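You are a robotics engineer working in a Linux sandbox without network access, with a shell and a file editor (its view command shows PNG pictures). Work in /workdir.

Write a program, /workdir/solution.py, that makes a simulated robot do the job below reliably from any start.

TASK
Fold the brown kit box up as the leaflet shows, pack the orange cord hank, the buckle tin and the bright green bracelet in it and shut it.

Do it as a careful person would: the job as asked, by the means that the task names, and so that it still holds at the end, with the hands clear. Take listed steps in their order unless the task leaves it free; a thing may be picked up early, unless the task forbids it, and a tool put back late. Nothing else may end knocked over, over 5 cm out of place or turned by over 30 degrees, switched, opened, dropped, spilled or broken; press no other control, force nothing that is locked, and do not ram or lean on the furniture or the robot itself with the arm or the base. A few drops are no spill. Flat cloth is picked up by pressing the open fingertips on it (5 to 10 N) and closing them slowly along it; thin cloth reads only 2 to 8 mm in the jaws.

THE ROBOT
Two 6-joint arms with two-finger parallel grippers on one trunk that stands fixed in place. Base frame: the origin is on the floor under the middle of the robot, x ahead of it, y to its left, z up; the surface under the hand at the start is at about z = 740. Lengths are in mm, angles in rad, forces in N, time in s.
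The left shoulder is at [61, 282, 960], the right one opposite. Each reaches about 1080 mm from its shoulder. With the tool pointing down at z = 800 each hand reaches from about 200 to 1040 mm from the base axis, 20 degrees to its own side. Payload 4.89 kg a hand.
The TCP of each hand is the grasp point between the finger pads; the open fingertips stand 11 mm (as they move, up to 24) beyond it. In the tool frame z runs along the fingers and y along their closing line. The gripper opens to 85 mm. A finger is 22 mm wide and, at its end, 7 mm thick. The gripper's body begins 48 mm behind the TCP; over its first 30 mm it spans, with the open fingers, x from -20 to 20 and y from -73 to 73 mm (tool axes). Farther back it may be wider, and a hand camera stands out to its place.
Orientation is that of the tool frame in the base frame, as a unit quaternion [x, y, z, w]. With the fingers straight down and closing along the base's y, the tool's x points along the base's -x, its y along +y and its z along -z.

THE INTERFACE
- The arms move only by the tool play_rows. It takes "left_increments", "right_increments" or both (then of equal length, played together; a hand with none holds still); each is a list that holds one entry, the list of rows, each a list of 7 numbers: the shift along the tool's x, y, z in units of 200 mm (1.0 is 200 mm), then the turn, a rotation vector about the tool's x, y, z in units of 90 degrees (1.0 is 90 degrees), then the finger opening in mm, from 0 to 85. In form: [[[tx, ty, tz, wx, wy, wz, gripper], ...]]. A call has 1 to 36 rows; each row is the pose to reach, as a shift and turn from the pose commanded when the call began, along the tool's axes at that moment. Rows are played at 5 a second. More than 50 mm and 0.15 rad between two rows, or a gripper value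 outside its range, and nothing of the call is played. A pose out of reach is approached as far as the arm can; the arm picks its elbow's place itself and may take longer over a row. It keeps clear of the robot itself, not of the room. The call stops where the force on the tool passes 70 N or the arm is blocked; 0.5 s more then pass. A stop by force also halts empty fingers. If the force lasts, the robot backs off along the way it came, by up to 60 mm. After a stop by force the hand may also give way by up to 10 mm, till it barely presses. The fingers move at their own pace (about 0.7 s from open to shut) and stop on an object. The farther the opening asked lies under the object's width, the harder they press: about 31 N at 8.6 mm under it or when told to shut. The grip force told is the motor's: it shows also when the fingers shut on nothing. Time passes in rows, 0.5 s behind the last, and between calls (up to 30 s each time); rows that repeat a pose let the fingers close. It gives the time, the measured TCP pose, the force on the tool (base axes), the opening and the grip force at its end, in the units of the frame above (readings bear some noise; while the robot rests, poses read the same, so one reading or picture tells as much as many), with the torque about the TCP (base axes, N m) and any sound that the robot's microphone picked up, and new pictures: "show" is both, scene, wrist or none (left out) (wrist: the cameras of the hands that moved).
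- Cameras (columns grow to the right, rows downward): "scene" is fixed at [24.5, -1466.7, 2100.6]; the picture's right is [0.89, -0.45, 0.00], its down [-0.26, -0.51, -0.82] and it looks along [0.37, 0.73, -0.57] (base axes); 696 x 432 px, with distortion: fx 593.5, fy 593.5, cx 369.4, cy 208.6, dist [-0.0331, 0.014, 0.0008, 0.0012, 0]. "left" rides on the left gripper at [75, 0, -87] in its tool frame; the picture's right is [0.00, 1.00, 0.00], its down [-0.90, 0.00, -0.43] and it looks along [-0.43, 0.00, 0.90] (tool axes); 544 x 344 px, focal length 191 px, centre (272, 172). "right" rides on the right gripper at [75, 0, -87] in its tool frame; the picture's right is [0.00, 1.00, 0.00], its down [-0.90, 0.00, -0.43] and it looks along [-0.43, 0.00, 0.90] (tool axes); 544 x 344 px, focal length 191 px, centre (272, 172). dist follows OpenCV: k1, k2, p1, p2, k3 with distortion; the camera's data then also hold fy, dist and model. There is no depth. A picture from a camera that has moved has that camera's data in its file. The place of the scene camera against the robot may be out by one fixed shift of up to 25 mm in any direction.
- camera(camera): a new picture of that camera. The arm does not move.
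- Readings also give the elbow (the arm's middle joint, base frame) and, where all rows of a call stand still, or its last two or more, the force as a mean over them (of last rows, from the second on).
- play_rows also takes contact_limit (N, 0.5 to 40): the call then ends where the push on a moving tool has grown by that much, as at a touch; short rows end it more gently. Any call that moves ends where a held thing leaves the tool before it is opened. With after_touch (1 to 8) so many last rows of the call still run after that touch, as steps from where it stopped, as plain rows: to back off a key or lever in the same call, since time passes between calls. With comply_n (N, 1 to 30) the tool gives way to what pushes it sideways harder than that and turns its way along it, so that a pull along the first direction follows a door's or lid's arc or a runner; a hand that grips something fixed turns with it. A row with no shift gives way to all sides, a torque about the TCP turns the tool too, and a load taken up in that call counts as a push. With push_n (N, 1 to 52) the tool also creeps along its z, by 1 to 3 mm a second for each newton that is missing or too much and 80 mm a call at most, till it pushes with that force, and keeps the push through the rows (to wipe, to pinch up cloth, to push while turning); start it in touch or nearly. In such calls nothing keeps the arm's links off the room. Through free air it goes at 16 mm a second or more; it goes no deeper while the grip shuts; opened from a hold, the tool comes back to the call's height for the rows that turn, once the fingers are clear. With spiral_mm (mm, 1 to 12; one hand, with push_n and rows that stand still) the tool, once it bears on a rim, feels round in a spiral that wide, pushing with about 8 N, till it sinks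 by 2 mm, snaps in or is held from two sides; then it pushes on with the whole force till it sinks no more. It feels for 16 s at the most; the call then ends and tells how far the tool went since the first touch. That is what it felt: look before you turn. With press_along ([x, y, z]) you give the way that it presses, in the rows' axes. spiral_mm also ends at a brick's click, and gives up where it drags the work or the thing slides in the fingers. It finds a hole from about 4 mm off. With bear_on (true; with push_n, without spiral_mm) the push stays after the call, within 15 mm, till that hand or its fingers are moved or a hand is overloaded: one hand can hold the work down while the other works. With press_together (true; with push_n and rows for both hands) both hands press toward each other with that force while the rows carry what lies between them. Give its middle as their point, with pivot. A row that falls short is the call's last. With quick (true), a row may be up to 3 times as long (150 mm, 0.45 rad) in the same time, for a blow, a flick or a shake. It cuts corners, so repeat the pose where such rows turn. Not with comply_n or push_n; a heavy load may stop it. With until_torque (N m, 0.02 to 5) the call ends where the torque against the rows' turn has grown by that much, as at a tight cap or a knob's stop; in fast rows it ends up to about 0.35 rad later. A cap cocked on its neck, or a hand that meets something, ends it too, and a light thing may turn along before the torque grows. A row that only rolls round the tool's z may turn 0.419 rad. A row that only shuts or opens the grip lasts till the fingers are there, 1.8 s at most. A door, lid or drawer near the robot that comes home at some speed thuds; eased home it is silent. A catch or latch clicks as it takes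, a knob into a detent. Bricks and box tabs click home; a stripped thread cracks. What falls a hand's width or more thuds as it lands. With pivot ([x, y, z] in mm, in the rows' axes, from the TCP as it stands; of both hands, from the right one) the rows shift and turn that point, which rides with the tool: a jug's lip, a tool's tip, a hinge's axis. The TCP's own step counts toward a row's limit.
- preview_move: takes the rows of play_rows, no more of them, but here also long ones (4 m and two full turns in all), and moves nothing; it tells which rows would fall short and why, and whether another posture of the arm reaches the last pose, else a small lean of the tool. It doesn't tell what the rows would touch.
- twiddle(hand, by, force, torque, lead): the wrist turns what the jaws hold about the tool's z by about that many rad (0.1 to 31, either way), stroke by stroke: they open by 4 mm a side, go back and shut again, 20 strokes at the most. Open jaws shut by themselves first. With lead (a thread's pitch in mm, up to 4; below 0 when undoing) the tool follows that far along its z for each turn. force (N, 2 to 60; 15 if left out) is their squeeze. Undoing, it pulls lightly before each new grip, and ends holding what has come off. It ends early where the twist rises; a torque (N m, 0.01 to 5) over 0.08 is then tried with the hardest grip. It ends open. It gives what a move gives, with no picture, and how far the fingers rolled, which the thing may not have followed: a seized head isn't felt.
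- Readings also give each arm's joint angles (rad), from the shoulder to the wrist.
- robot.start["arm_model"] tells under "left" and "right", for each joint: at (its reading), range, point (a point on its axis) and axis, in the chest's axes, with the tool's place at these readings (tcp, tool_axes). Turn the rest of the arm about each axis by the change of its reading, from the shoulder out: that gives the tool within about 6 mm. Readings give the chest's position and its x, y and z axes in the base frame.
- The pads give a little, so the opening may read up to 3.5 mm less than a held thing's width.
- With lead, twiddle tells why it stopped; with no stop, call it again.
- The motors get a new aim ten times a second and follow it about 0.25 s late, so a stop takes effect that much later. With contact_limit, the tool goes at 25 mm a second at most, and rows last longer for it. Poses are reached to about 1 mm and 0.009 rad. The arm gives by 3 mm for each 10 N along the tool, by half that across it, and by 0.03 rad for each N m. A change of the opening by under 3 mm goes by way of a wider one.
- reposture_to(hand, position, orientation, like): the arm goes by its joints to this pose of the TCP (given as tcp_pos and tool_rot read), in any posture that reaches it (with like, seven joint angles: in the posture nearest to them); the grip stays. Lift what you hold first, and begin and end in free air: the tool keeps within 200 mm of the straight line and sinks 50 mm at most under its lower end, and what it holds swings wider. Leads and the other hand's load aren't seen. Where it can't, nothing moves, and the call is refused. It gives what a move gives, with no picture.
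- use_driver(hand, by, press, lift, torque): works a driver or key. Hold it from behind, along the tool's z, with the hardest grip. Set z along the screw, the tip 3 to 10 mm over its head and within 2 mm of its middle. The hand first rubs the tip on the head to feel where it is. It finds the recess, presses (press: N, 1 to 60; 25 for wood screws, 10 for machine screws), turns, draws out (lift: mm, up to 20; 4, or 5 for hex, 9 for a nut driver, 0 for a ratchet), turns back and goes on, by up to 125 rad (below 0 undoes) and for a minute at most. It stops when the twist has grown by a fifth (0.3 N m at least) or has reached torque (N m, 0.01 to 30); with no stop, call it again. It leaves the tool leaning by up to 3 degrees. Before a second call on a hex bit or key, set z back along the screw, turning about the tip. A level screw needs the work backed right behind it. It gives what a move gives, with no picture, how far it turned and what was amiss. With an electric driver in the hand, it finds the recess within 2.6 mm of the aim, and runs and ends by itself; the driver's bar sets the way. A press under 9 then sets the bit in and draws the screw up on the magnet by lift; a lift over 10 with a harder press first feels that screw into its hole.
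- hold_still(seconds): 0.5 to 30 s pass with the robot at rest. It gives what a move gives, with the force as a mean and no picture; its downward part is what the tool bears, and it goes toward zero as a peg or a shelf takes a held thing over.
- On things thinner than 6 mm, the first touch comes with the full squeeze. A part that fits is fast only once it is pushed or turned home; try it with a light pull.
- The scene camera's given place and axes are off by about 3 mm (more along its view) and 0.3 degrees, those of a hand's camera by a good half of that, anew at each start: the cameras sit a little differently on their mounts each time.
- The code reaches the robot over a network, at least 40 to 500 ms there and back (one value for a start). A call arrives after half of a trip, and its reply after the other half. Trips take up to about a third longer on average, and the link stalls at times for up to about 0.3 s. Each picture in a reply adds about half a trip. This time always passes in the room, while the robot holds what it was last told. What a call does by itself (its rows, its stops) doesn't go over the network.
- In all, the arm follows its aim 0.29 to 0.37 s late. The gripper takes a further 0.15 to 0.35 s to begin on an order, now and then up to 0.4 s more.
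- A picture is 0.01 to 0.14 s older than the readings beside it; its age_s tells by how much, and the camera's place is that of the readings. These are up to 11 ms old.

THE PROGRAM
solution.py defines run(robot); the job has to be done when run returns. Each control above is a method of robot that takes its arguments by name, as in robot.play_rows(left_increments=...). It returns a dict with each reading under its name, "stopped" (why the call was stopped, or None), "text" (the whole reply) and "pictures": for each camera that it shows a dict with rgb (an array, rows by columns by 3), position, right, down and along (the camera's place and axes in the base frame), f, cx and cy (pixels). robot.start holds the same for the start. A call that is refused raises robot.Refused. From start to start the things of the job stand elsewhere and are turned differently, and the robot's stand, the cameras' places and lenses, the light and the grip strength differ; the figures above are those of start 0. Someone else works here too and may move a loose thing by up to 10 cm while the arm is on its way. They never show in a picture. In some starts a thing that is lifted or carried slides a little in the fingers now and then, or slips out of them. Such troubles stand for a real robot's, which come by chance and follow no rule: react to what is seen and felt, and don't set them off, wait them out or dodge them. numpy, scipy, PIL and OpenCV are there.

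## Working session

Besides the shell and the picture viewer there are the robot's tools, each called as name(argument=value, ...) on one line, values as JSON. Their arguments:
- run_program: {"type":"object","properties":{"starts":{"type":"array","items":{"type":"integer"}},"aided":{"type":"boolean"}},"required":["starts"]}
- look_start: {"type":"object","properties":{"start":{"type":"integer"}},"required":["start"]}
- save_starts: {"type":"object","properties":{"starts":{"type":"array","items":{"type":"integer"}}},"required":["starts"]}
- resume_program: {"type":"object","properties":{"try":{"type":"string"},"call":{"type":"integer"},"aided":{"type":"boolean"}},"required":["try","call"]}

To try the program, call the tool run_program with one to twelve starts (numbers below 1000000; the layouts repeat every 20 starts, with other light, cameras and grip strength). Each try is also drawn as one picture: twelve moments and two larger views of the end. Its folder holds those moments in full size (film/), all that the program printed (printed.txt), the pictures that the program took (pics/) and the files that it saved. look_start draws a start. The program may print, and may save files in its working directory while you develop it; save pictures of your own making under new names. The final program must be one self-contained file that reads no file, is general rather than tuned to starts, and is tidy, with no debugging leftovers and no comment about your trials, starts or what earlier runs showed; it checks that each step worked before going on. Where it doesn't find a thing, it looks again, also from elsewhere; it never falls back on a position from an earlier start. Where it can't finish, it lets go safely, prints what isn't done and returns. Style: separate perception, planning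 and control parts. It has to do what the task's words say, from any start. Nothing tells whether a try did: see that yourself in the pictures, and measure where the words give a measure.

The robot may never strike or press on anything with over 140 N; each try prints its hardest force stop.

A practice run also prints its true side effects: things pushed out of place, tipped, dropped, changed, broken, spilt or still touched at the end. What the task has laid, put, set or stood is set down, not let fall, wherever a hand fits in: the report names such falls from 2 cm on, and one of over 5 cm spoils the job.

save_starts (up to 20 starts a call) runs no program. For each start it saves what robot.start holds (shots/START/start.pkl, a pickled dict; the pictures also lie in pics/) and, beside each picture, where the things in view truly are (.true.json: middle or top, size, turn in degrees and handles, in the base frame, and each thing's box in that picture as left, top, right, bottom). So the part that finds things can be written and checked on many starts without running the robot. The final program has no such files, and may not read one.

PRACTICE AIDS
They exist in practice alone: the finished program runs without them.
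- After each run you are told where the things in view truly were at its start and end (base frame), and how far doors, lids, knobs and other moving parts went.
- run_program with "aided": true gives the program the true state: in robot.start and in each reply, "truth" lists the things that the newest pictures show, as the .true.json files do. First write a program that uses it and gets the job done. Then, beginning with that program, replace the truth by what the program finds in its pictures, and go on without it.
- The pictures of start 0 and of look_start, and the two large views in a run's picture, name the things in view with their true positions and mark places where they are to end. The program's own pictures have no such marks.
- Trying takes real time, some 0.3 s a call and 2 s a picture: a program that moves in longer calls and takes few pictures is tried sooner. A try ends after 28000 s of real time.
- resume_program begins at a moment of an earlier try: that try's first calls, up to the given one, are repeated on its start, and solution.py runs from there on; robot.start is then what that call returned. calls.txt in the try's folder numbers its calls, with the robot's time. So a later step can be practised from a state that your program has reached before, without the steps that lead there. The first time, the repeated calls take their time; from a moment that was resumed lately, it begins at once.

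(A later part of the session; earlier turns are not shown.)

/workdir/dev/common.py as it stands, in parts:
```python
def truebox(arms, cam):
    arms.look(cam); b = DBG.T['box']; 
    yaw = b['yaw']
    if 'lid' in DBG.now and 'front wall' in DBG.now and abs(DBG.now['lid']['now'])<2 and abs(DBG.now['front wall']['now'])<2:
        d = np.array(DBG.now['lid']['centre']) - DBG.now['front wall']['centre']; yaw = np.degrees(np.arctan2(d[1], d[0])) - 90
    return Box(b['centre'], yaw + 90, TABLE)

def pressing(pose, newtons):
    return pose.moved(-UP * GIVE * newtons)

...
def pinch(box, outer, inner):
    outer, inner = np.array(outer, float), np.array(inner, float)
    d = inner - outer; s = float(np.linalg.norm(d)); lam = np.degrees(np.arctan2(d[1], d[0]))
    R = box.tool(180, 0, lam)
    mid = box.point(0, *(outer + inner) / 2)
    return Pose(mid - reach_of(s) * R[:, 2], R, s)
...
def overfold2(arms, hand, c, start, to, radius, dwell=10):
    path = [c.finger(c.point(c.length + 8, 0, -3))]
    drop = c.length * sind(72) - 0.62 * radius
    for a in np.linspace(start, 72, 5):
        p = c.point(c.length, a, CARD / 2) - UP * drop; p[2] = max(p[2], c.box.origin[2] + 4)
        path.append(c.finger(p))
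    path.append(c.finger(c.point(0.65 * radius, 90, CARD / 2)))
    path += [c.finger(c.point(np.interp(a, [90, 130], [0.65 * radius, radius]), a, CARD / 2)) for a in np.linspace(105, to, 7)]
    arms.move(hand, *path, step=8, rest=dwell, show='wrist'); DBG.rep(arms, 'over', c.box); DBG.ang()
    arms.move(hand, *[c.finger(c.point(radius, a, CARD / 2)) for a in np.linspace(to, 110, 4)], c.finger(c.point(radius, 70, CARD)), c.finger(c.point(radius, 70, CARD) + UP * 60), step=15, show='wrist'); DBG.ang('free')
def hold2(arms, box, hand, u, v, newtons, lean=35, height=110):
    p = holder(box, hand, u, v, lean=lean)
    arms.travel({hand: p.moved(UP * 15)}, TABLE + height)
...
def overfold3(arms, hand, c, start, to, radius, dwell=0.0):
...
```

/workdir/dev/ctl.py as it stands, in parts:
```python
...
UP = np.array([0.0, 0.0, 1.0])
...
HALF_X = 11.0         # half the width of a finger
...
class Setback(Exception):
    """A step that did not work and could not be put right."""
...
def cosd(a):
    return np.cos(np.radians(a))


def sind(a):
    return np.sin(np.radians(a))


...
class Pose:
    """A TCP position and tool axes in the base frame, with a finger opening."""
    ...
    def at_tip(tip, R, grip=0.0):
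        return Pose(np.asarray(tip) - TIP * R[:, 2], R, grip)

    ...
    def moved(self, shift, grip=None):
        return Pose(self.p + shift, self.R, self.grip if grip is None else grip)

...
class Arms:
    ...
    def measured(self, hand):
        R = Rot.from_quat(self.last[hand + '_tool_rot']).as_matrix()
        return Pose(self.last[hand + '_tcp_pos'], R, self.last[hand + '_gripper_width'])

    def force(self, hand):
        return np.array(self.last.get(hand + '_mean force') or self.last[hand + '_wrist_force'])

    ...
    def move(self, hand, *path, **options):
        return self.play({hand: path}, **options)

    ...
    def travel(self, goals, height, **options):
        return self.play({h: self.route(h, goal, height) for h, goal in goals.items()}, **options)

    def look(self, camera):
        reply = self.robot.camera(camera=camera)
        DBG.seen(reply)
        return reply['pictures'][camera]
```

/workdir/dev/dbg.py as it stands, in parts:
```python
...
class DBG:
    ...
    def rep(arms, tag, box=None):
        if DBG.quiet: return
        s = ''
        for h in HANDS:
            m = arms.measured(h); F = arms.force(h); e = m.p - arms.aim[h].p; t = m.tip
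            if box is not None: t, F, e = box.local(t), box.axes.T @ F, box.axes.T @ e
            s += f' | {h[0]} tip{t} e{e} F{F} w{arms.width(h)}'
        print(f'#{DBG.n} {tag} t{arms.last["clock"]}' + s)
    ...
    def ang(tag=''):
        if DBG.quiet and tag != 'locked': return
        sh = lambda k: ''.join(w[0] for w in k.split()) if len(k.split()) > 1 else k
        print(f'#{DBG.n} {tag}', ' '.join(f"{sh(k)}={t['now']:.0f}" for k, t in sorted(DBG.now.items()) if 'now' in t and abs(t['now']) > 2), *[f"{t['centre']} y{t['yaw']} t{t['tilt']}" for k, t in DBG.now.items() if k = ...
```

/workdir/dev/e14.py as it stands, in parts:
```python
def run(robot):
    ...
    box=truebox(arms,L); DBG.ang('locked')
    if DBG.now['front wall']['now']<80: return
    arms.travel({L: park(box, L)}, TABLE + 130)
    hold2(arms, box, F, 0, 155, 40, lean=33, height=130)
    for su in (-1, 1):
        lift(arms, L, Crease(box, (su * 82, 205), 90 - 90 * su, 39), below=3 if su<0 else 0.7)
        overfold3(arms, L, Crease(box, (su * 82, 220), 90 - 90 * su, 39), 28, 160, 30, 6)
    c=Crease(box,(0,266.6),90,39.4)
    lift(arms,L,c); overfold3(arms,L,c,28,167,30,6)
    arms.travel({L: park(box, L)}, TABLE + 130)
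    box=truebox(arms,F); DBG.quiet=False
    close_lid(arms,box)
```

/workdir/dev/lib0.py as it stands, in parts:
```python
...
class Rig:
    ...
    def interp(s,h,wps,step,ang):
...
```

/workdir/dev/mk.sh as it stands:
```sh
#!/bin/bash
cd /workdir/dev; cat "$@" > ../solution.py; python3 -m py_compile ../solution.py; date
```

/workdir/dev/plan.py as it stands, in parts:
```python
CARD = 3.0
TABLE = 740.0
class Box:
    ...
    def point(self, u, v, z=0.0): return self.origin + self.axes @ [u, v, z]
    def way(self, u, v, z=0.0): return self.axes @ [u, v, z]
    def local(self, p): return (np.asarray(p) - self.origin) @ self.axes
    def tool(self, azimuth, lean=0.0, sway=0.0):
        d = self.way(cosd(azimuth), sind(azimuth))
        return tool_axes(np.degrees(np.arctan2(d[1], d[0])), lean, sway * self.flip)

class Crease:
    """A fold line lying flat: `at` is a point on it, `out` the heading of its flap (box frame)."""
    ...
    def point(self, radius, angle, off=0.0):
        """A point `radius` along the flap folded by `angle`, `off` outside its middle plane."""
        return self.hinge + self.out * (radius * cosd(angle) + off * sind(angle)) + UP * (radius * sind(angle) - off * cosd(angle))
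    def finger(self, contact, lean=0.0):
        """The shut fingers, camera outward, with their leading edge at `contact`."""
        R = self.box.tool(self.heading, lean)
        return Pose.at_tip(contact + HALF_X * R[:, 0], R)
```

View /workdir/runs/026_start4/film.png

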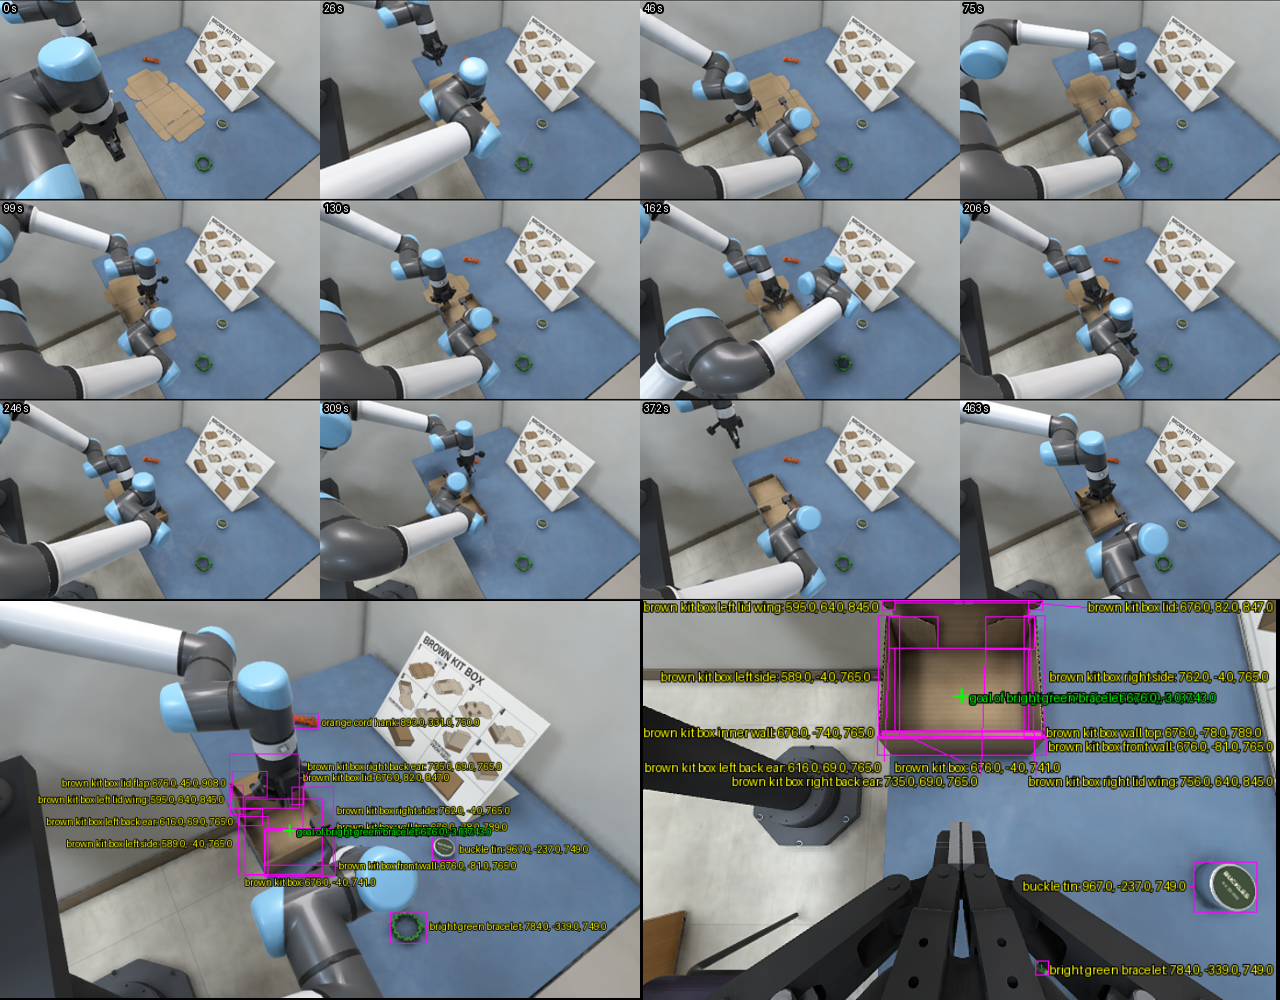

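```bash
cd /workdir; python3 dev/tmpl.py 2>/dev/null
```

```text
[(19.3, -175.3), (23.0, -174.3), (24.3, -175.3), (30.7, -176.0), (32.7, -177.3), (39.0, -177.3), (45.0, -178.7), (60.3, -178.3), (67.0, -176.0), (78.3, -175.3), (80.0, -174.0), (81.7, -169.3), (83.0, -152.0), (82.3, -148.7), (83.7, -139.3), (83.0, -135.3), (84.7, -128.0), (87.7, -127.3), (91.0, -132.3), (93.7, -133.0), (118.0, -133.0), (122.7, -131.0), (128.0, -119.3), (129.7, -117.7), (128.7, -117.3), (130.3, -116.0), (129.7, -115.7), (131.3, -111.3), (131.7, -106.3), (131.3, -77.3), (133.0, -71.7), (132.7, -17.7), (133.7, 13.7), (133.7, 71.7), (132.7, 73.0), (131.7, 80.3), (132.0, 103.7), (131.0, 109.3), (124.7, 122.7), (119.7, 127.7), (92.7, 128.7), (88.0, 125.0), (86.0, 125.7), (85.0, 127.3), (85.7, 129.7), (93.7, 133.3), (105.3, 145.0), (114.3, 158.0), (120.0, 169.0), (121.7, 175.7), (121.3, 179.7), (122.0, 179.3), (121.0, 180.7), (121.7, 197.3), (120.7, 202.0), (121.3, 209.3), (120.3, 219.0), (121.3, 240.0), (120.0, 242.7), (120.3, 245.0), (118.0, 247.3), (88.0, 259.3), (83.3, 263.3), (82.7, 266.7), (77.3, 270.7), (67.3, 303.0), (64.0, 306.7), (39.7, 307.0), (33.3, 305.7), (5.3, 305.3)]
```

View /workdir/tmp/a.png

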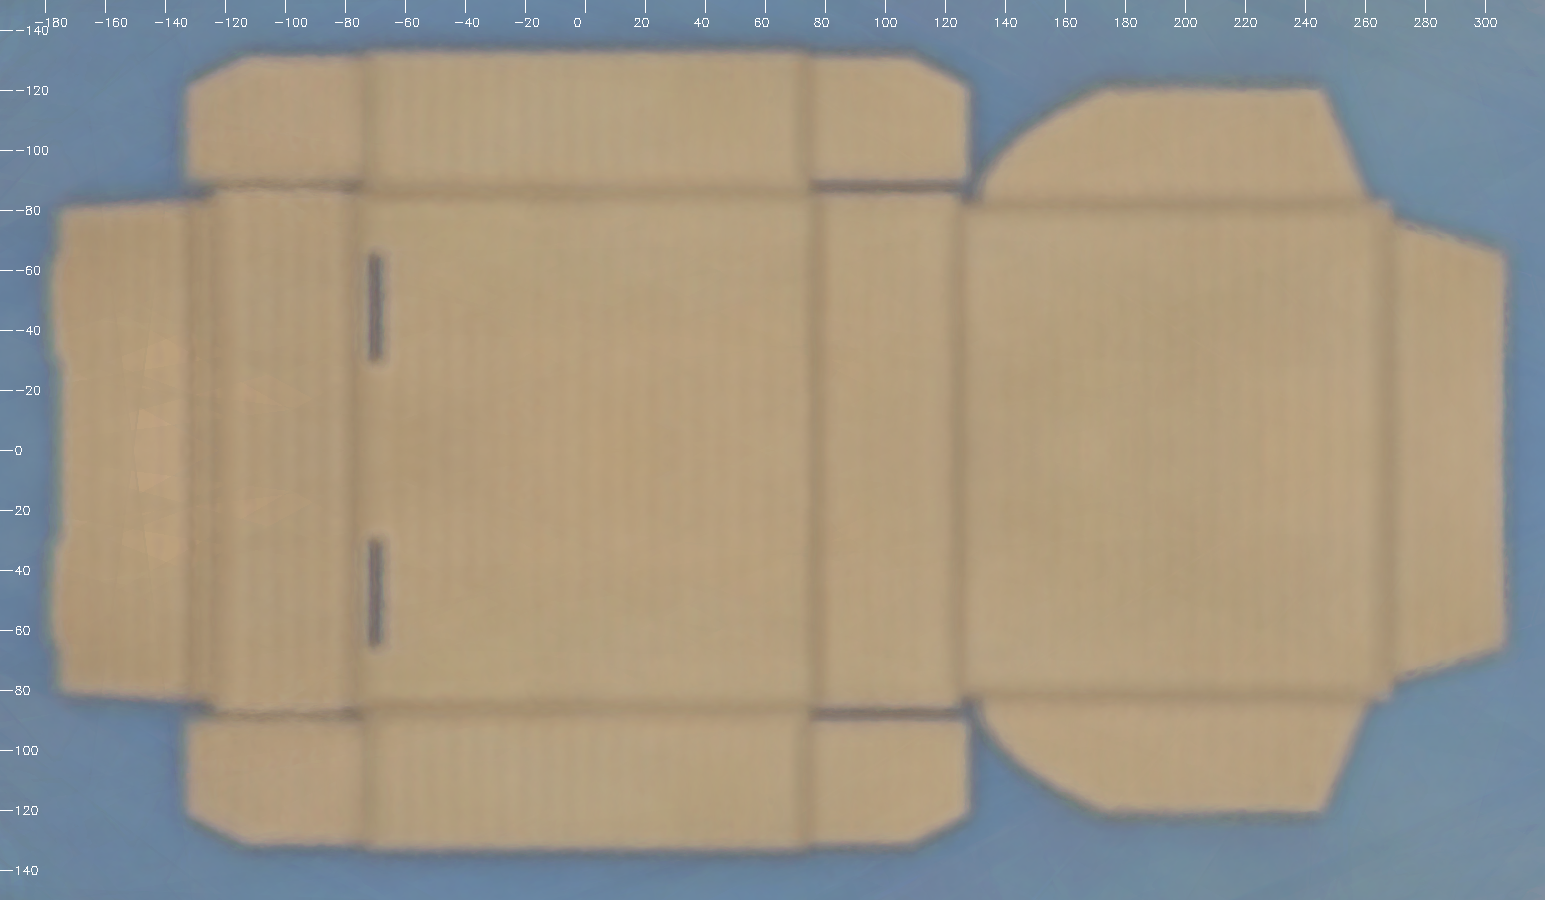

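```bash
cd /workdir/dev; cat >> common.py <<'E'

def catch_edge(arms, hand, c, push, below=1.5):
    """bite and lift the first 12 degrees; verified by force"""
    for attempt in range(3):
        edge = c.point(c.length, 0, CARD / 2 + below)
        arms.travel({hand: c.finger(edge + c.out * 9 + UP * 12)}, TABLE + (110 if attempt == 0 else 15))
        bite = push * 0.36
        arms.move(hand, c.finger(edge + c.out * 7), c.finger(edge + c.out * 3), c.finger(edge - c.out * bite), step=3, rest=3)
        for _ in range(3):
            f = arms.force(hand) @ c.out; print('   bite %.1f' % bite, c.box.axes.T @ arms.force(hand), c.box.local(arms.measured(hand).tip))
            if f > push - 2: break
            bite += min((push - f) * 0.4, 3)
            arms.move(hand, c.finger(edge - c.out * bite), step=3, rest=3)
        a = np.degrees(np.arcsin(10 / c.length))
        arms.move(hand, *[c.finger(c.point(c.length - bite, x, CARD / 2) - UP * below) for x in (a / 2, a)], step=2, rest=3)
        print('   caught', c.box.axes.T @ arms.force(hand))
        if arms.force(hand) @ c.out > 3: return bite, a
    raise Setback('edge')
def lift(arms, hand, c, to=58, push=15.0, below=1.5):
    bite, a0 = catch_edge(arms, hand, c, push, max(below, 1.5))
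    arms.move(hand, *[c.finger(c.point(c.length - bite, a, CARD / 2) - UP * max(below, 1.5)) for a in np.linspace(a0, to, 9)[1:]])
    arms.move(hand, c.finger(c.point(c.length + 12, to, 0)), c.finger(c.point(c.length + 12, 25, 0)), step=10)
def front_lift(arms, box):
    F,L=box.front,box.back
    c = Crease(box, (0, -76.5), 270, 98.5)
    bite, a0 = catch_edge(arms, F, c, 14)
    path=[c.finger(c.point(c.length - bite, a, CARD / 2) - UP * 1.5) for a in np.linspace(a0, 55, 9)[1:]]
    path+=[c.finger(box.point(0,v,z)) for v,z in ((-110,80),(-78,78))]
    arms.move(F,*path,step=12,rest=12); DBG.rep(arms,'lifted',box); DBG.quiet or arms.look(L); DBG.ang()
    arms.move(F,c.finger(box.point(0,-185,80)),step=25)
def on_lid(lid, r):
    t = 90 + lid
    return np.array([76.5 + r * cosd(t) + 1.5 * sind(t), 48.7 + r * sind(t) - 1.5 * cosd(t)])
def close_lid(arms, box):
    F,L=box.front,box.back
    def see(tag, cam=None):
        DBG.rep(arms,tag,box); arms.look(cam or F); DBG.ang()
    p=Pose.at_tip(box.point(0,-71,50.5),box.tool(270))
    arms.travel({F:p.moved(UP*15)},TABLE+110)
    arms.move(F,p.moved(UP*3),pressing(p,30),step=3,rest=2)
    c=Crease(box,(0,76.5),90,191.6)
    R2=box.tool(90,-35)
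    p2=Pose.at_tip(box.point(0,-75,50)+HALF_X*R2[:,0],R2)
    arms.travel({F:p2.moved(UP*15)},TABLE+90)
    arms.move(F,p2.moved(UP*3),pressing(p2,30),step=4,rest=2); see('hold')
    box=truebox(arms,F)
    bite,a0=catch_edge(arms,L,c,9)
    arms.move(L,*[c.finger(c.point(c.length-np.interp(a,[0,30,85],[bite,3.5,3.5]),a,CARD/2)-UP*0.7) for a in np.linspace(a0,90,14)[1:]],step=15,rest=12); see('lift')
    arms.move(L,*[c.finger(c.point(c.length+r,a,CARD/2)) for a,r in ((75,0),(60,10),(45,40))],step=25)
    def upper(v,z,s,lam): return pinch(box,[v,z],[v+s*cosd(lam),z-s*sind(lam)])
    arms.travel({L:upper(250,75,40,58)},TABLE+140); see('free')
    arms.move(L,upper(200,80,45,58),upper(140,85,60,60),upper(95,93,72,64),pinch(box,on_lid(20,45),[88,26]),pinch(box,on_lid(33,47),[78.5,24]),step=10,rest=2,insist=True); see('upright')
    arms.move(L,pinch(box,on_lid(48,52),[78.5,28]),step=4,turn=0.05,rest=2,insist=True); see('48')
    R=box.tool(90,-10)
    def pusher(v,z): return Pose.at_tip(box.point(0,v,z)-HALF_X*R[:,0],R)
    arms.move(F,p2.moved(UP*6),p2.moved(UP*10+box.way(0,-35)),pusher(-100,66),step=10,rest=1); see('away')
    arms.move(L,pinch(box,on_lid(66,58),[78.5,36]),step=4,turn=0.05,rest=2,insist=True); see('66')
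    arms.move(F,pusher(-84,66),pusher(-73,59),pusher(-63,56),step=2,rest=2); see('tuck')
    for lid in (72,78,82):
        arms.move(L,pinch(box,on_lid(lid,60),[78.5,36]),step=2,turn=0.03,rest=2,insist=True); see('lid %d'%lid)
    arms.move(F,pusher(-95,58),step=5,rest=1); see('out')
    arms.move(F,pusher(-95,95),pusher(-40,95),pusher(-40,78),step=12)
    arms.move(F,pusher(-40,52),step=2,rest=15); see('press')
    arms.move(L,arms.aim[L].moved(box.way(0,60,80)),step=10,insist=True); see('back off')
    arms.move(F,pusher(-40,65),pusher(-120,140),step=6,rest=10); see('free'); see('free L',L)
    arms.robot.hold_still(seconds=30); see('later'); see('later', 'scene')
E
python3 - <<'E'
s=open('common.py').read()
s=s.replace("c.finger(c.point(radius, 70, CARD)), c.finger(c.point(radius, 70, CARD) + UP * 60), step=15, show='wrist'); DBG.ang('free')\n\ndef ear2","c.finger(c.point(radius+5, 45, CARD)), c.finger(c.point(radius+5, 45, CARD) + UP * 60), step=15, show='wrist'); DBG.ang('free')\n\ndef ear2")
open('common.py','w').write(s)
s=open('e14.py').read()
s=s.replace("overfold3(arms,L,c,28,167,30,6)","overfold3(arms,L,c,28,118,30,6)")
open('e14.py','w').write(s)
E
cat > outs.sh <<'E'
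#!/bin/bash
cd /workdir; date; n=$(ls runs | tail -1 | cut -c1-3)
for d in runs/${n}_*; do echo $d; cut -c1-200 $d/printed.txt | grep -v settled | sed 's/lbe=[0-9]* //; s/rbe=[0-9]* //; s/lfe=[0-9]* //; s/rfe=[0-9]* //; s/ w0.[0-9]//g; s/ e\[[^]]*\]//g; s/  */ /g'; done
E
chmod +x outs.sh; grep -c "radius+5, 45" common.py; ./mk.sh ctl.py dbg.py plan.py common.py e14.py
```

```text
1
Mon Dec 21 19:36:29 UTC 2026
```

run_program(starts=[4], aided=true)

```text
start 4: the program crashed; ended at 427 s after 144 calls; force stops 0; side effects: kit box roll is still touched; kit box flap is still touched; picture: runs/027_start4/film.png
truly, at the start (base frame, mm): brown kit box middle [810.0, -25.0, 741.0], turned 7.0 degrees; orange cord hank middle [893.0, 331.0, 750.0], turned -47.0 degrees; brown kit box inside top [809.0, -24.0, 743.0], turned 7.0 degrees; buckle tin middle [967.0, -237.0, 749.0], turned -52.0 degrees; bright green bracelet middle [784.0, -339.0, 749.0], turned -34.0 degrees; brown kit box left lid wing middle [686.0, 159.0, 741.0], turned to 0.0 degrees (shut 90.0, open 0.0); brown kit box left back ear middle [688.0, 60.0, 741.0], turned to 0.0 degrees (shut 90.0, open 0.0); brown kit box left side middle [700.0, -39.0, 741.0], turned to 0.0 degrees (shut 90.0, open 0.0); brown kit box lid middle [785.0, 168.0, 741.0], turned to 0.0 degrees (shut 90.0, open 0.0); brown kit box lid flap middle [774.0, 258.0, 741.0], turned to 0.0 degrees (shut 90.0, open 0.0); brown kit box back wall middle [797.0, 74.0, 741.0], turned to -0.0 degrees (shut 90.0, open 0.0); brown kit box left front ear middle [713.0, -141.0, 741.0], turned to -0.0 degrees (shut 90.0, open 0.0)
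truly, at the end (base frame, mm): brown kit box middle [677.0, -3.0, 741.0], turned 0.0 degrees; orange cord hank middle [893.0, 331.0, 750.0], turned -47.0 degrees; brown kit box inside top [677.0, -1.0, 743.0], turned 0.0 degrees; buckle tin middle [967.0, -237.0, 749.0], turned -52.0 degrees; bright green bracelet middle [784.0, -339.0, 749.0], turned -34.0 degrees; brown kit box lid flap middle [678.0, 282.0, 745.0], turned to 11.7 degrees (shut 90.0, open 0.0); brown kit box wall top middle [677.0, -76.0, 788.0], turned to 89.5 degrees (shut 90.0, open 0.0); brown kit box front wall middle [677.0, -79.0, 765.0], turned to 90.6 degrees (shut 90.0, open 0.0); brown kit box inner wall middle [677.0, -72.0, 765.0], turned to 89.6 degrees (shut 90.0, open 0.0); brown kit box lid middle [678.0, 192.0, 742.0], turned to -0.5 degrees (shut 90.0, open 0.0); brown kit box left lid wing middle [597.0, 195.0, 760.0], turned to 94.2 degrees (shut 90.0, open 0.0); brown kit box right lid wing middle [759.0, 195.0, 760.0], turned to 93.4 degrees (shut 90.0, open 0.0); brown kit box right side middle [763.0, -3.0, 765.0], turned to 91.4 degrees (shut 90.0, open 0.0); brown kit box left side middle [591.0, -3.0, 765.0], turned to 90.5 degrees (shut 90.0, open 0.0); brown kit box right back ear middle [737.0, 68.0, 764.0], turned to 94.4 degrees (shut 90.0, open 0.0); brown kit box left back ear middle [617.0, 69.0, 765.0], turned to 92.3 degrees (shut 90.0, open 0.0)
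truly, parts that move: brown kit box left lid wing turns from 90 (shut) to 0 (open) degrees: 0 at the start, -0.3 to 159.4 on the way, 94.2 at the end; brown kit box left back ear turns from 90 (shut) to 0 (open) degrees: 0 at the start, -51.8 to 162.9 on the way, 92.3 at the end; brown kit box left side turns from 90 (shut) to 0 (open) degrees: 0 at the start, -0.3 to 152.3 on the way, 90.5 at the end; brown kit box lid turns from 90 (shut) to 0 (open) degrees: 0 at the start, -0.6 to 0.2 on the way, -0.5 at the end; brown kit box lid flap turns from 90 (shut) to 0 (open) degrees: 0 at the start, 0 to 118.2 on the way, 11.7 at the end; brown kit box back wall turns from 90 (shut) to 0 (open) degrees: -0 at the start, -0.3 to 0.5 on the way, -0.3 at the end; brown kit box left front ear turns from 90 (shut) to 0 (open) degrees: -0 at the start, -51.8 to 165.6 on the way, 90.9 at the end; brown kit box front wall turns from 90 (shut) to 0 (open) degrees: -0 at the start, -0 to 90.7 on the way, 90.6 at the end
ng left the tool; the 
      settled by [-0.3  0.2  0.1] [0.1 0.  0.2]
   bite 5.0 [ -0.1 -17.8   2. ] [  -0.9 -186.4    0. ]
   caught [ -0.2 -15.5   0.9]
#69 lifted t222.6 | l tip[ 0.9 31.6  8.4] e[ 5.   1.2 21.3] F[-0.5  2.4 48.3] w0.3 | r tip[ -1.1 -88.2  79.7] e[-1.2  0.9  1.7] F[-1.1 -1.8  1.9] w0.0
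#70  fw=53 iw=12 lbe=93 lfe=96 ls=88 rbe=95 rfe=95 rs=91 wt=61 [680.0, 0.0, 741.0] y0.0 t0
#72 rest fw=26 lbe=93 lfe=96 ls=88 rbe=95 rfe=95 rs=91 wt=32 [680.0, 0.0, 741.0] y0.0 t0
   >> 75  [] stopped in row 12 (right hand): the held thing left the tool; the 
      settled by [0.8 1.3 0.2] [0.4 0.2 0.8]
width 30.4
   >> 78  [] stopped in row 5 (right hand): the held thing left the tool; the c
      settled by [ 0.2 -0.1 -0.1] [ 0.1 -0.1  0.1]
#87 locked fw=90 iw=101 lbe=92 lfe=90 ls=91 rbe=95 rfe=90 rs=92 wt=78 [681.0, -1.0, 741.0] y0.0 t0
   bite 5.4 [-18.7   2.1   4.1] [-133.2  206.5   -4.5]
   caught [-15.5   2.5  -1.2]
   bite 5.4 [ 9.6 -0.7  3.1] [130.7 205.9  -0.2]
   bite 7.6 [12.7 -0.6  2.2] [129.7 206.4   0. ]
   bite 8.5 [14.5  0.9  1.7] [129.3 206.6   0.1]
   caught [12.8  1.6 -1.3]
   bite 5.4 [-2.  12.6  6.1] [  0.8 317.3  -0.3]
   bite 6.4 [-0.4 15.4  5.6] [  0.8 317.1  -0.3]
   caught [ 1.4 14.2 -0.9]
   >> 125  ['heard: click, click'] 
#127 hold t392.2 | l tip[-55.2 331.4 215.9] e[ 0.8  0.5 -0.1] F[-0.2  0.2 -0.2] w0.3 | r tip[ -0.7 -66.3  55.7] e[-0.7 -0.4 12.8] F[-6.6 -0.9 26.8] w0.2
#128  fw=89 iw=90 lbe=92 lfe=90 ls=90 lf=69 rbe=94 rfe=90 rs=92 wt=89 [675.0, -1.0, 742.0] y0.0 t0
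   bite 3.2 [-0.3  5.8  9.8] [  1.8 278.8   2.6]
   bite 4.5 [ 0.1  5.5 10. ] [  1.7 277.8   2.6]
   bite 5.9 [-0.2  6.9 11.9] [  1.7 276.7   2.5]
   caught [-0.4 -0.3  0.4]
   bite 3.2 [ 0.4  6.6 11.4] [  1.1 278.8   2.6]
   bite 4.2 [-0.1  7.3 12.3] [  1.1 278.4   2.5]
   caught [ 0.  -0.1  0.2]
   bite 3.2 [-0.1  6.6 11.6] [  1.1 278.5   2.4]
   bite 4.2 [-0.6  7.1 12.9] [  1.2 278.    2.4]
   caught [ 0.  -0.2  0.6]
Traceback (most recent call last):
  File "solution.py", line 687, in run
    close_lid(arms,box)
    ~~~~~~~~~^^^^^^^^^^
  File "solution.py", line 634, in close_lid
    bite,a0=catch_edge(arms,L,c,9)
            ~~~~~~~~~~^^^^^^^^^^^^
  File "solution.py", line 605, in catch_edge
    raise Setback('edge')
<run_path>.Setback: edge
```

```bash
cd /workdir; dev/outs.sh | head -52
```

```text
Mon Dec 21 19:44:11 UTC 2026
runs/027_start4
 bite 5.4 [-11.9 -1.1 2.3] [-144.4 29.6 -2.5]
 bite 6.7 [-14.7 0.9 2.4] [-144. 29.8 -2.4]
 caught [-13.2 -0.3 -1.3]
 bite 5.4 [13.7 0.7 0.4] [144.2 30.9 -0.1]
 caught [14.8 2.4 -0.9]
 >> 57 [] stopped in row 10 (right hand): the held thing left the tool; the 
 bite 5.0 [ -0.1 -17.8 2. ] [ -0.9 -186.4 0. ]
 caught [ -0.2 -15.5 0.9]
#69 lifted t222.6 | l tip[ 0.9 31.6 8.4] F[-0.5 2.4 48.3] | r tip[ -1.1 -88.2 79.7] F[-1.1 -1.8 1.9]
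#70 fw=53 iw=12 ls=88 rs=91 wt=61 [680.0, 0.0, 741.0] y0.0 t0
#72 rest fw=26 ls=88 rs=91 wt=32 [680.0, 0.0, 741.0] y0.0 t0
 >> 75 [] stopped in row 12 (right hand): the held thing left the tool; the 
width 30.4
 >> 78 [] stopped in row 5 (right hand): the held thing left the tool; the c
#87 locked fw=90 iw=101 ls=91 rs=92 wt=78 [681.0, -1.0, 741.0] y0.0 t0
 bite 5.4 [-18.7 2.1 4.1] [-133.2 206.5 -4.5]
 caught [-15.5 2.5 -1.2]
 bite 5.4 [ 9.6 -0.7 3.1] [130.7 205.9 -0.2]
 bite 7.6 [12.7 -0.6 2.2] [129.7 206.4 0. ]
 bite 8.5 [14.5 0.9 1.7] [129.3 206.6 0.1]
 caught [12.8 1.6 -1.3]
 bite 5.4 [-2. 12.6 6.1] [ 0.8 317.3 -0.3]
 bite 6.4 [-0.4 15.4 5.6] [ 0.8 317.1 -0.3]
 caught [ 1.4 14.2 -0.9]
 >> 125 ['heard: click, click'] 
#127 hold t392.2 | l tip[-55.2 331.4 215.9] F[-0.2 0.2 -0.2] | r tip[ -0.7 -66.3 55.7] F[-6.6 -0.9 26.8]
#128 fw=89 iw=90 ls=90 lf=69 rs=92 wt=89 [675.0, -1.0, 742.0] y0.0 t0
 bite 3.2 [-0.3 5.8 9.8] [ 1.8 278.8 2.6]
 bite 4.5 [ 0.1 5.5 10. ] [ 1.7 277.8 2.6]
 bite 5.9 [-0.2 6.9 11.9] [ 1.7 276.7 2.5]
 caught [-0.4 -0.3 0.4]
 bite 3.2 [ 0.4 6.6 11.4] [ 1.1 278.8 2.6]
 bite 4.2 [-0.1 7.3 12.3] [ 1.1 278.4 2.5]
 caught [ 0. -0.1 0.2]
 bite 3.2 [-0.1 6.6 11.6] [ 1.1 278.5 2.4]
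 bite 4.2 [-0.6 7.1 12.9] [ 1.2 278. 2.4]
 caught [ 0. -0.2 0.6]
Traceback (most recent call last):
 File "solution.py", line 687, in run
 close_lid(arms,box)
 ~~~~~~~~~^^^^^^^^^^
 File "solution.py", line 634, in close_lid
 bite,a0=catch_edge(arms,L,c,9)
 ~~~~~~~~~~^^^^^^^^^^^^
 File "solution.py", line 605, in catch_edge
 raise Setback('edge')
```

```bash
cd /workdir/dev; cat ctl.py; cat dbg.py; cat plan.py; cat mk.sh outs.sh
```

```text
import re

import numpy as np
from scipy.spatial.transform import Rotation as Rot

HANDS = ('left', 'right')
UP = np.array([0.0, 0.0, 1.0])
TIP = 24.0            # shut fingertips beyond the TCP
HALF_X = 11.0         # half the width of a finger
HALF_Y = 7.0          # half the thickness of the shut fingertips
GIVE = 0.45           # how far the arm yields, mm per N


class Setback(Exception):
    """A step that did not work and could not be put right."""


def unit(v):
    v = np.asarray(v, float)
    return v / np.linalg.norm(v)


def cosd(a):
    return np.cos(np.radians(a))


def sind(a):
    return np.sin(np.radians(a))


def wrap(a):
    return (a + 180.0) % 360.0 - 180.0


def tool_axes(azimuth, lean=0.0, sway=0.0):
    """Tool pointing down, camera toward `azimuth`; its top leans toward the camera
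    by `lean` and to the camera's left by `sway` (degrees)."""
    ahead = np.array([cosd(azimuth), sind(azimuth), 0.0])
    left = np.cross(UP, ahead)
    base = np.column_stack([ahead, -left, -UP])
    return Rot.from_rotvec(np.radians(lean * left - sway * ahead)).as_matrix() @ base


class Pose:
    """A TCP position and tool axes in the base frame, with a finger opening."""

    def __init__(self, p, R, grip=0.0):
        self.p, self.R, self.grip = np.array(p, float), R, float(grip)

    @staticmethod
    def at_tip(tip, R, grip=0.0):
        return Pose(np.asarray(tip) - TIP * R[:, 2], R, grip)

    @property
    def tip(self):
        return self.p + TIP * self.R[:, 2]

    def moved(self, shift, grip=None):
        return Pose(self.p + shift, self.R, self.grip if grip is None else grip)

    def gripping(self, grip):
        return Pose(self.p, self.R, grip)


class Arms:
    """Plays paths of absolute poses and keeps track of what was commanded."""

    def __init__(self, robot):
        self.robot = robot
        self.last = robot.hold_still(seconds=0.5)
        self.aim = {h: self.measured(h) for h in HANDS}
        for pose in self.aim.values():
            pose.grip = 0.0 if pose.grip < 3 else min(pose.grip, 85.0)

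    def measured(self, hand):
        R = Rot.from_quat(self.last[hand + '_tool_rot']).as_matrix()
        return Pose(self.last[hand + '_tcp_pos'], R, self.last[hand + '_gripper_width'])

    def force(self, hand):
        return np.array(self.last.get(hand + '_mean force') or self.last[hand + '_wrist_force'])

    def width(self, hand):
        return self.last[hand + '_gripper_width']

    def _rows(self, hand, path, step, turn):
        rows, a = [], self.aim[hand]
        for b in path:
            spin = Rot.from_matrix(a.R.T @ b.R).as_rotvec()
            n = max(1, int(np.ceil(max(np.linalg.norm(b.p - a.p) / step, np.linalg.norm(spin) / turn) - 1e-6)))
            rows += [Pose(a.p + (b.p - a.p) * i / n, a.R @ Rot.from_rotvec(spin * i / n).as_matrix(), b.grip)
                     for i in range(1, n + 1)]
            a = b
        return rows

    def _send(self, rows, options):
        increments = {}
        for hand, poses in rows.items():
            a = self.aim[hand]
            increments[hand + '_increments'] = [[
                [*(a.R.T @ (b.p - a.p) / 200).tolist(),
                 *(Rot.from_matrix(a.R.T @ b.R).as_rotvec() / (np.pi / 2)).tolist(), b.grip] for b in poses]]
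        if DBG.quiet: options = {k: v for k, v in options.items() if k != 'show'}
        self.last = self.robot.play_rows(**increments, **options)
        DBG.after(self, rows)
        stopped = self.last['stopped']
        if stopped:
            was = {h: self.measured(h).p for h in HANDS}
            self.last = self.robot.hold_still(seconds=0.8); DBG.n += 1
            print('      settled by', *[self.measured(h).p - was[h] for h in HANDS])
        for hand in HANDS:
            aim = rows[hand][-1] if hand in rows else self.aim[hand]
            now = self.measured(hand)
            fell_short = np.linalg.norm(now.p - aim.p) > 6 + 1.5 * GIVE * np.linalg.norm(self.force(hand))
            if fell_short and not stopped: print('   SHORT', hand, now.p - aim.p)
            self.aim[hand] = now.gripping(aim.grip) if stopped or fell_short else aim
        return stopped

    def play(self, paths, step=40.0, turn=0.14, rest=0, insist=False, **options):
        """Moves each hand in `paths` through its poses; returns why it stopped, or None.
        With `insist`, card that slips past the fingers does not end the move."""
        rows = {h: self._rows(h, path, step, turn) for h, path in paths.items()}
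        count = max(map(len, rows.values())) + rest
        rows = {h: r + [r[-1]] * (count - len(r)) for h, r in rows.items()}
        idle = {h: [self.aim[h]] * count for h in HANDS if h not in rows}
        done, stopped = 0, None
        while done < count:
            stopped = self._send({h: r[done:done + 36] for h, r in rows.items()}, options)
            if not stopped:
                done += 36
            elif insist and 'left the tool' in stopped:
                rows.update(idle)
                row = re.search(r'row (\d+)', stopped)
                done += max(1, int(row.group(1)) - 1) if row else 1
            else:
                break
        if stopped and idle:
            self._send({h: r[:1] * 2 for h, r in idle.items()}, {})
        return stopped if done < count else None

    def move(self, hand, *path, **options):
        return self.play({hand: path}, **options)

    def bear(self, wanted, rounds=2, within=3.0):
        """Shifts the hands in `wanted` until the force on each is the one asked for."""
        for _ in range(rounds):
            errors = {h: self.force(h) - f for h, f in wanted.items()}
            if max(np.linalg.norm(e) for e in errors.values()) < within:
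                break
            self.play({h: [self.aim[h].moved(np.clip(0.85 * GIVE * e, -6, 6))] for h, e in errors.items()}, step=4, rest=2)

    def roll_of(self, hand, pose):
        """The camera's heading, counted from the way back along the arm (the wrist's mid range)."""
        side = 1 if hand == 'left' else -1
        reach = pose.p[:2] - 150 * pose.R[:2, 2] - [60, 420 * side]
        back = np.degrees(np.arctan2(reach[1], reach[0]) + side * np.arcsin(min(1, 130 / np.linalg.norm(reach)))) + 180
        upright = Rot.align_vectors([-UP], [pose.R[:, 2]])[0].apply(pose.R[:, 0])
        return back, wrap(np.degrees(np.arctan2(upright[1], upright[0])) - back)

    def route(self, hand, goal, height):
        """Up to `height` (of the fingertips), across while turning the way the wrist allows, and down."""
        a = self.aim[hand]
        a = a.moved(UP * max(0.0, height - a.tip[2]))
        b = goal.moved(UP * max(0.0, height - goal.tip[2]))
        path = [a]
        (back_a, roll_a), (back_b, roll_b) = self.roll_of(hand, a), self.roll_of(hand, b)
        if abs(roll_a - roll_b) > 150:
            heading = back_a + wrap(back_b - back_a) / 2 + (roll_a + roll_b) / 2
            path.append(Pose.at_tip((a.tip + b.tip) / 2, tool_axes(heading), goal.grip))
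        return path + [b, goal]

    def travel(self, goals, height, **options):
        return self.play({h: self.route(h, goal, height) for h, goal in goals.items()}, **options)

    def look(self, camera):
        reply = self.robot.camera(camera=camera)
        DBG.seen(reply)
        return reply['pictures'][camera]
np.set_printoptions(precision=1, suppress=True, linewidth=200)
class DBG:
    T = {}; n = 0; now = {}; quiet = False
    @staticmethod
    def after(arms, chunk):
        o = arms.last; DBG.n += 1
        head = ' '.join(l for l in o['text'].split('clock:')[0].strip().split('\n') if 'joints allow' not in l)
        tail = [l for l in o['text'].split('\n') if 'sound' in l or 'heard' in l or 'click' in l]
        if head or tail or o['stopped']: print('   >>', DBG.n, head[:200], tail, (o['stopped'] or '')[:66])
        DBG.seen(o, 0)
    @staticmethod
    def seen(o, k=1):
        DBG.n += k
        if o.get('truth'):
            DBG.now = {t['name'].replace('brown kit box ', '').replace('brown kit box', 'box'): t for t in o['truth']}
            DBG.T.update(DBG.now)
    @staticmethod
    def rep(arms, tag, box=None):
        if DBG.quiet: return
        s = ''
        for h in HANDS:
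            m = arms.measured(h); F = arms.force(h); e = m.p - arms.aim[h].p; t = m.tip
            if box is not None: t, F, e = box.local(t), box.axes.T @ F, box.axes.T @ e
            s += f' | {h[0]} tip{t} e{e} F{F} w{arms.width(h)}'
        print(f'#{DBG.n} {tag} t{arms.last["clock"]}' + s)
    @staticmethod
    def ang(tag=''):
        if DBG.quiet and tag != 'locked': return
        sh = lambda k: ''.join(w[0] for w in k.split()) if len(k.split()) > 1 else k
        print(f'#{DBG.n} {tag}', ' '.join(f"{sh(k)}={t['now']:.0f}" for k, t in sorted(DBG.now.items()) if 'now' in t and abs(t['now']) > 2), *[f"{t['centre']} y{t['yaw']} t{t['tilt']}" for k, t in DBG.now.items() if k == 'box'])
CARD = 3.0
TABLE = 740.0
class Box:
    """The box's frame: u across it away from the robot, v from the front wall to the lid, z up from the table."""
    def __init__(self, centre, heading, table):
        self.origin = np.array([centre[0], centre[1], table], float)
        self.heading = heading                      # of v, degrees
        self.flip = 1 if sind(heading) > 0 else -1
        v = np.array([cosd(heading), sind(heading), 0.0])
        self.axes = np.column_stack([self.flip * np.cross(v, UP), v, UP])
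        self.front, self.back = ('right', 'left') if self.flip > 0 else ('left', 'right')
    def point(self, u, v, z=0.0): return self.origin + self.axes @ [u, v, z]
    def way(self, u, v, z=0.0): return self.axes @ [u, v, z]
    def local(self, p): return (np.asarray(p) - self.origin) @ self.axes
    def tool(self, azimuth, lean=0.0, sway=0.0):
        d = self.way(cosd(azimuth), sind(azimuth))
        return tool_axes(np.degrees(np.arctan2(d[1], d[0])), lean, sway * self.flip)

class Crease:
    """A fold line lying flat: `at` is a point on it, `out` the heading of its flap (box frame)."""
    def __init__(self, box, at, out, length):
        self.box, self.length, self.heading = box, length, out
        self.hinge = box.point(*at, CARD / 2)
        self.out = box.way(cosd(out), sind(out))
    def point(self, radius, angle, off=0.0):
        """A point `radius` along the flap folded by `angle`, `off` outside its middle plane."""
        return self.hinge + self.out * (radius * cosd(angle) + off * sind(angle)) + UP * (radius * sind(angle) - off * cosd(angle))
    def finger(self, contact, lean=0.0):
        """The shut fingers, camera outward, with their leading edge at `contact`."""
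        R = self.box.tool(self.heading, lean)
        return Pose.at_tip(contact + HALF_X * R[:, 0], R)
#!/bin/bash
cd /workdir/dev; cat "$@" > ../solution.py; python3 -m py_compile ../solution.py; date
#!/bin/bash
cd /workdir; date; n=$(ls runs | tail -1 | cut -c1-3)
for d in runs/${n}_*; do echo $d; cut -c1-200 $d/printed.txt | grep -v settled | sed 's/lbe=[0-9]* //; s/rbe=[0-9]* //; s/lfe=[0-9]* //; s/rfe=[0-9]* //; s/ w0.[0-9]//g; s/ e\[[^]]*\]//g; s/  */ /g'; done
```

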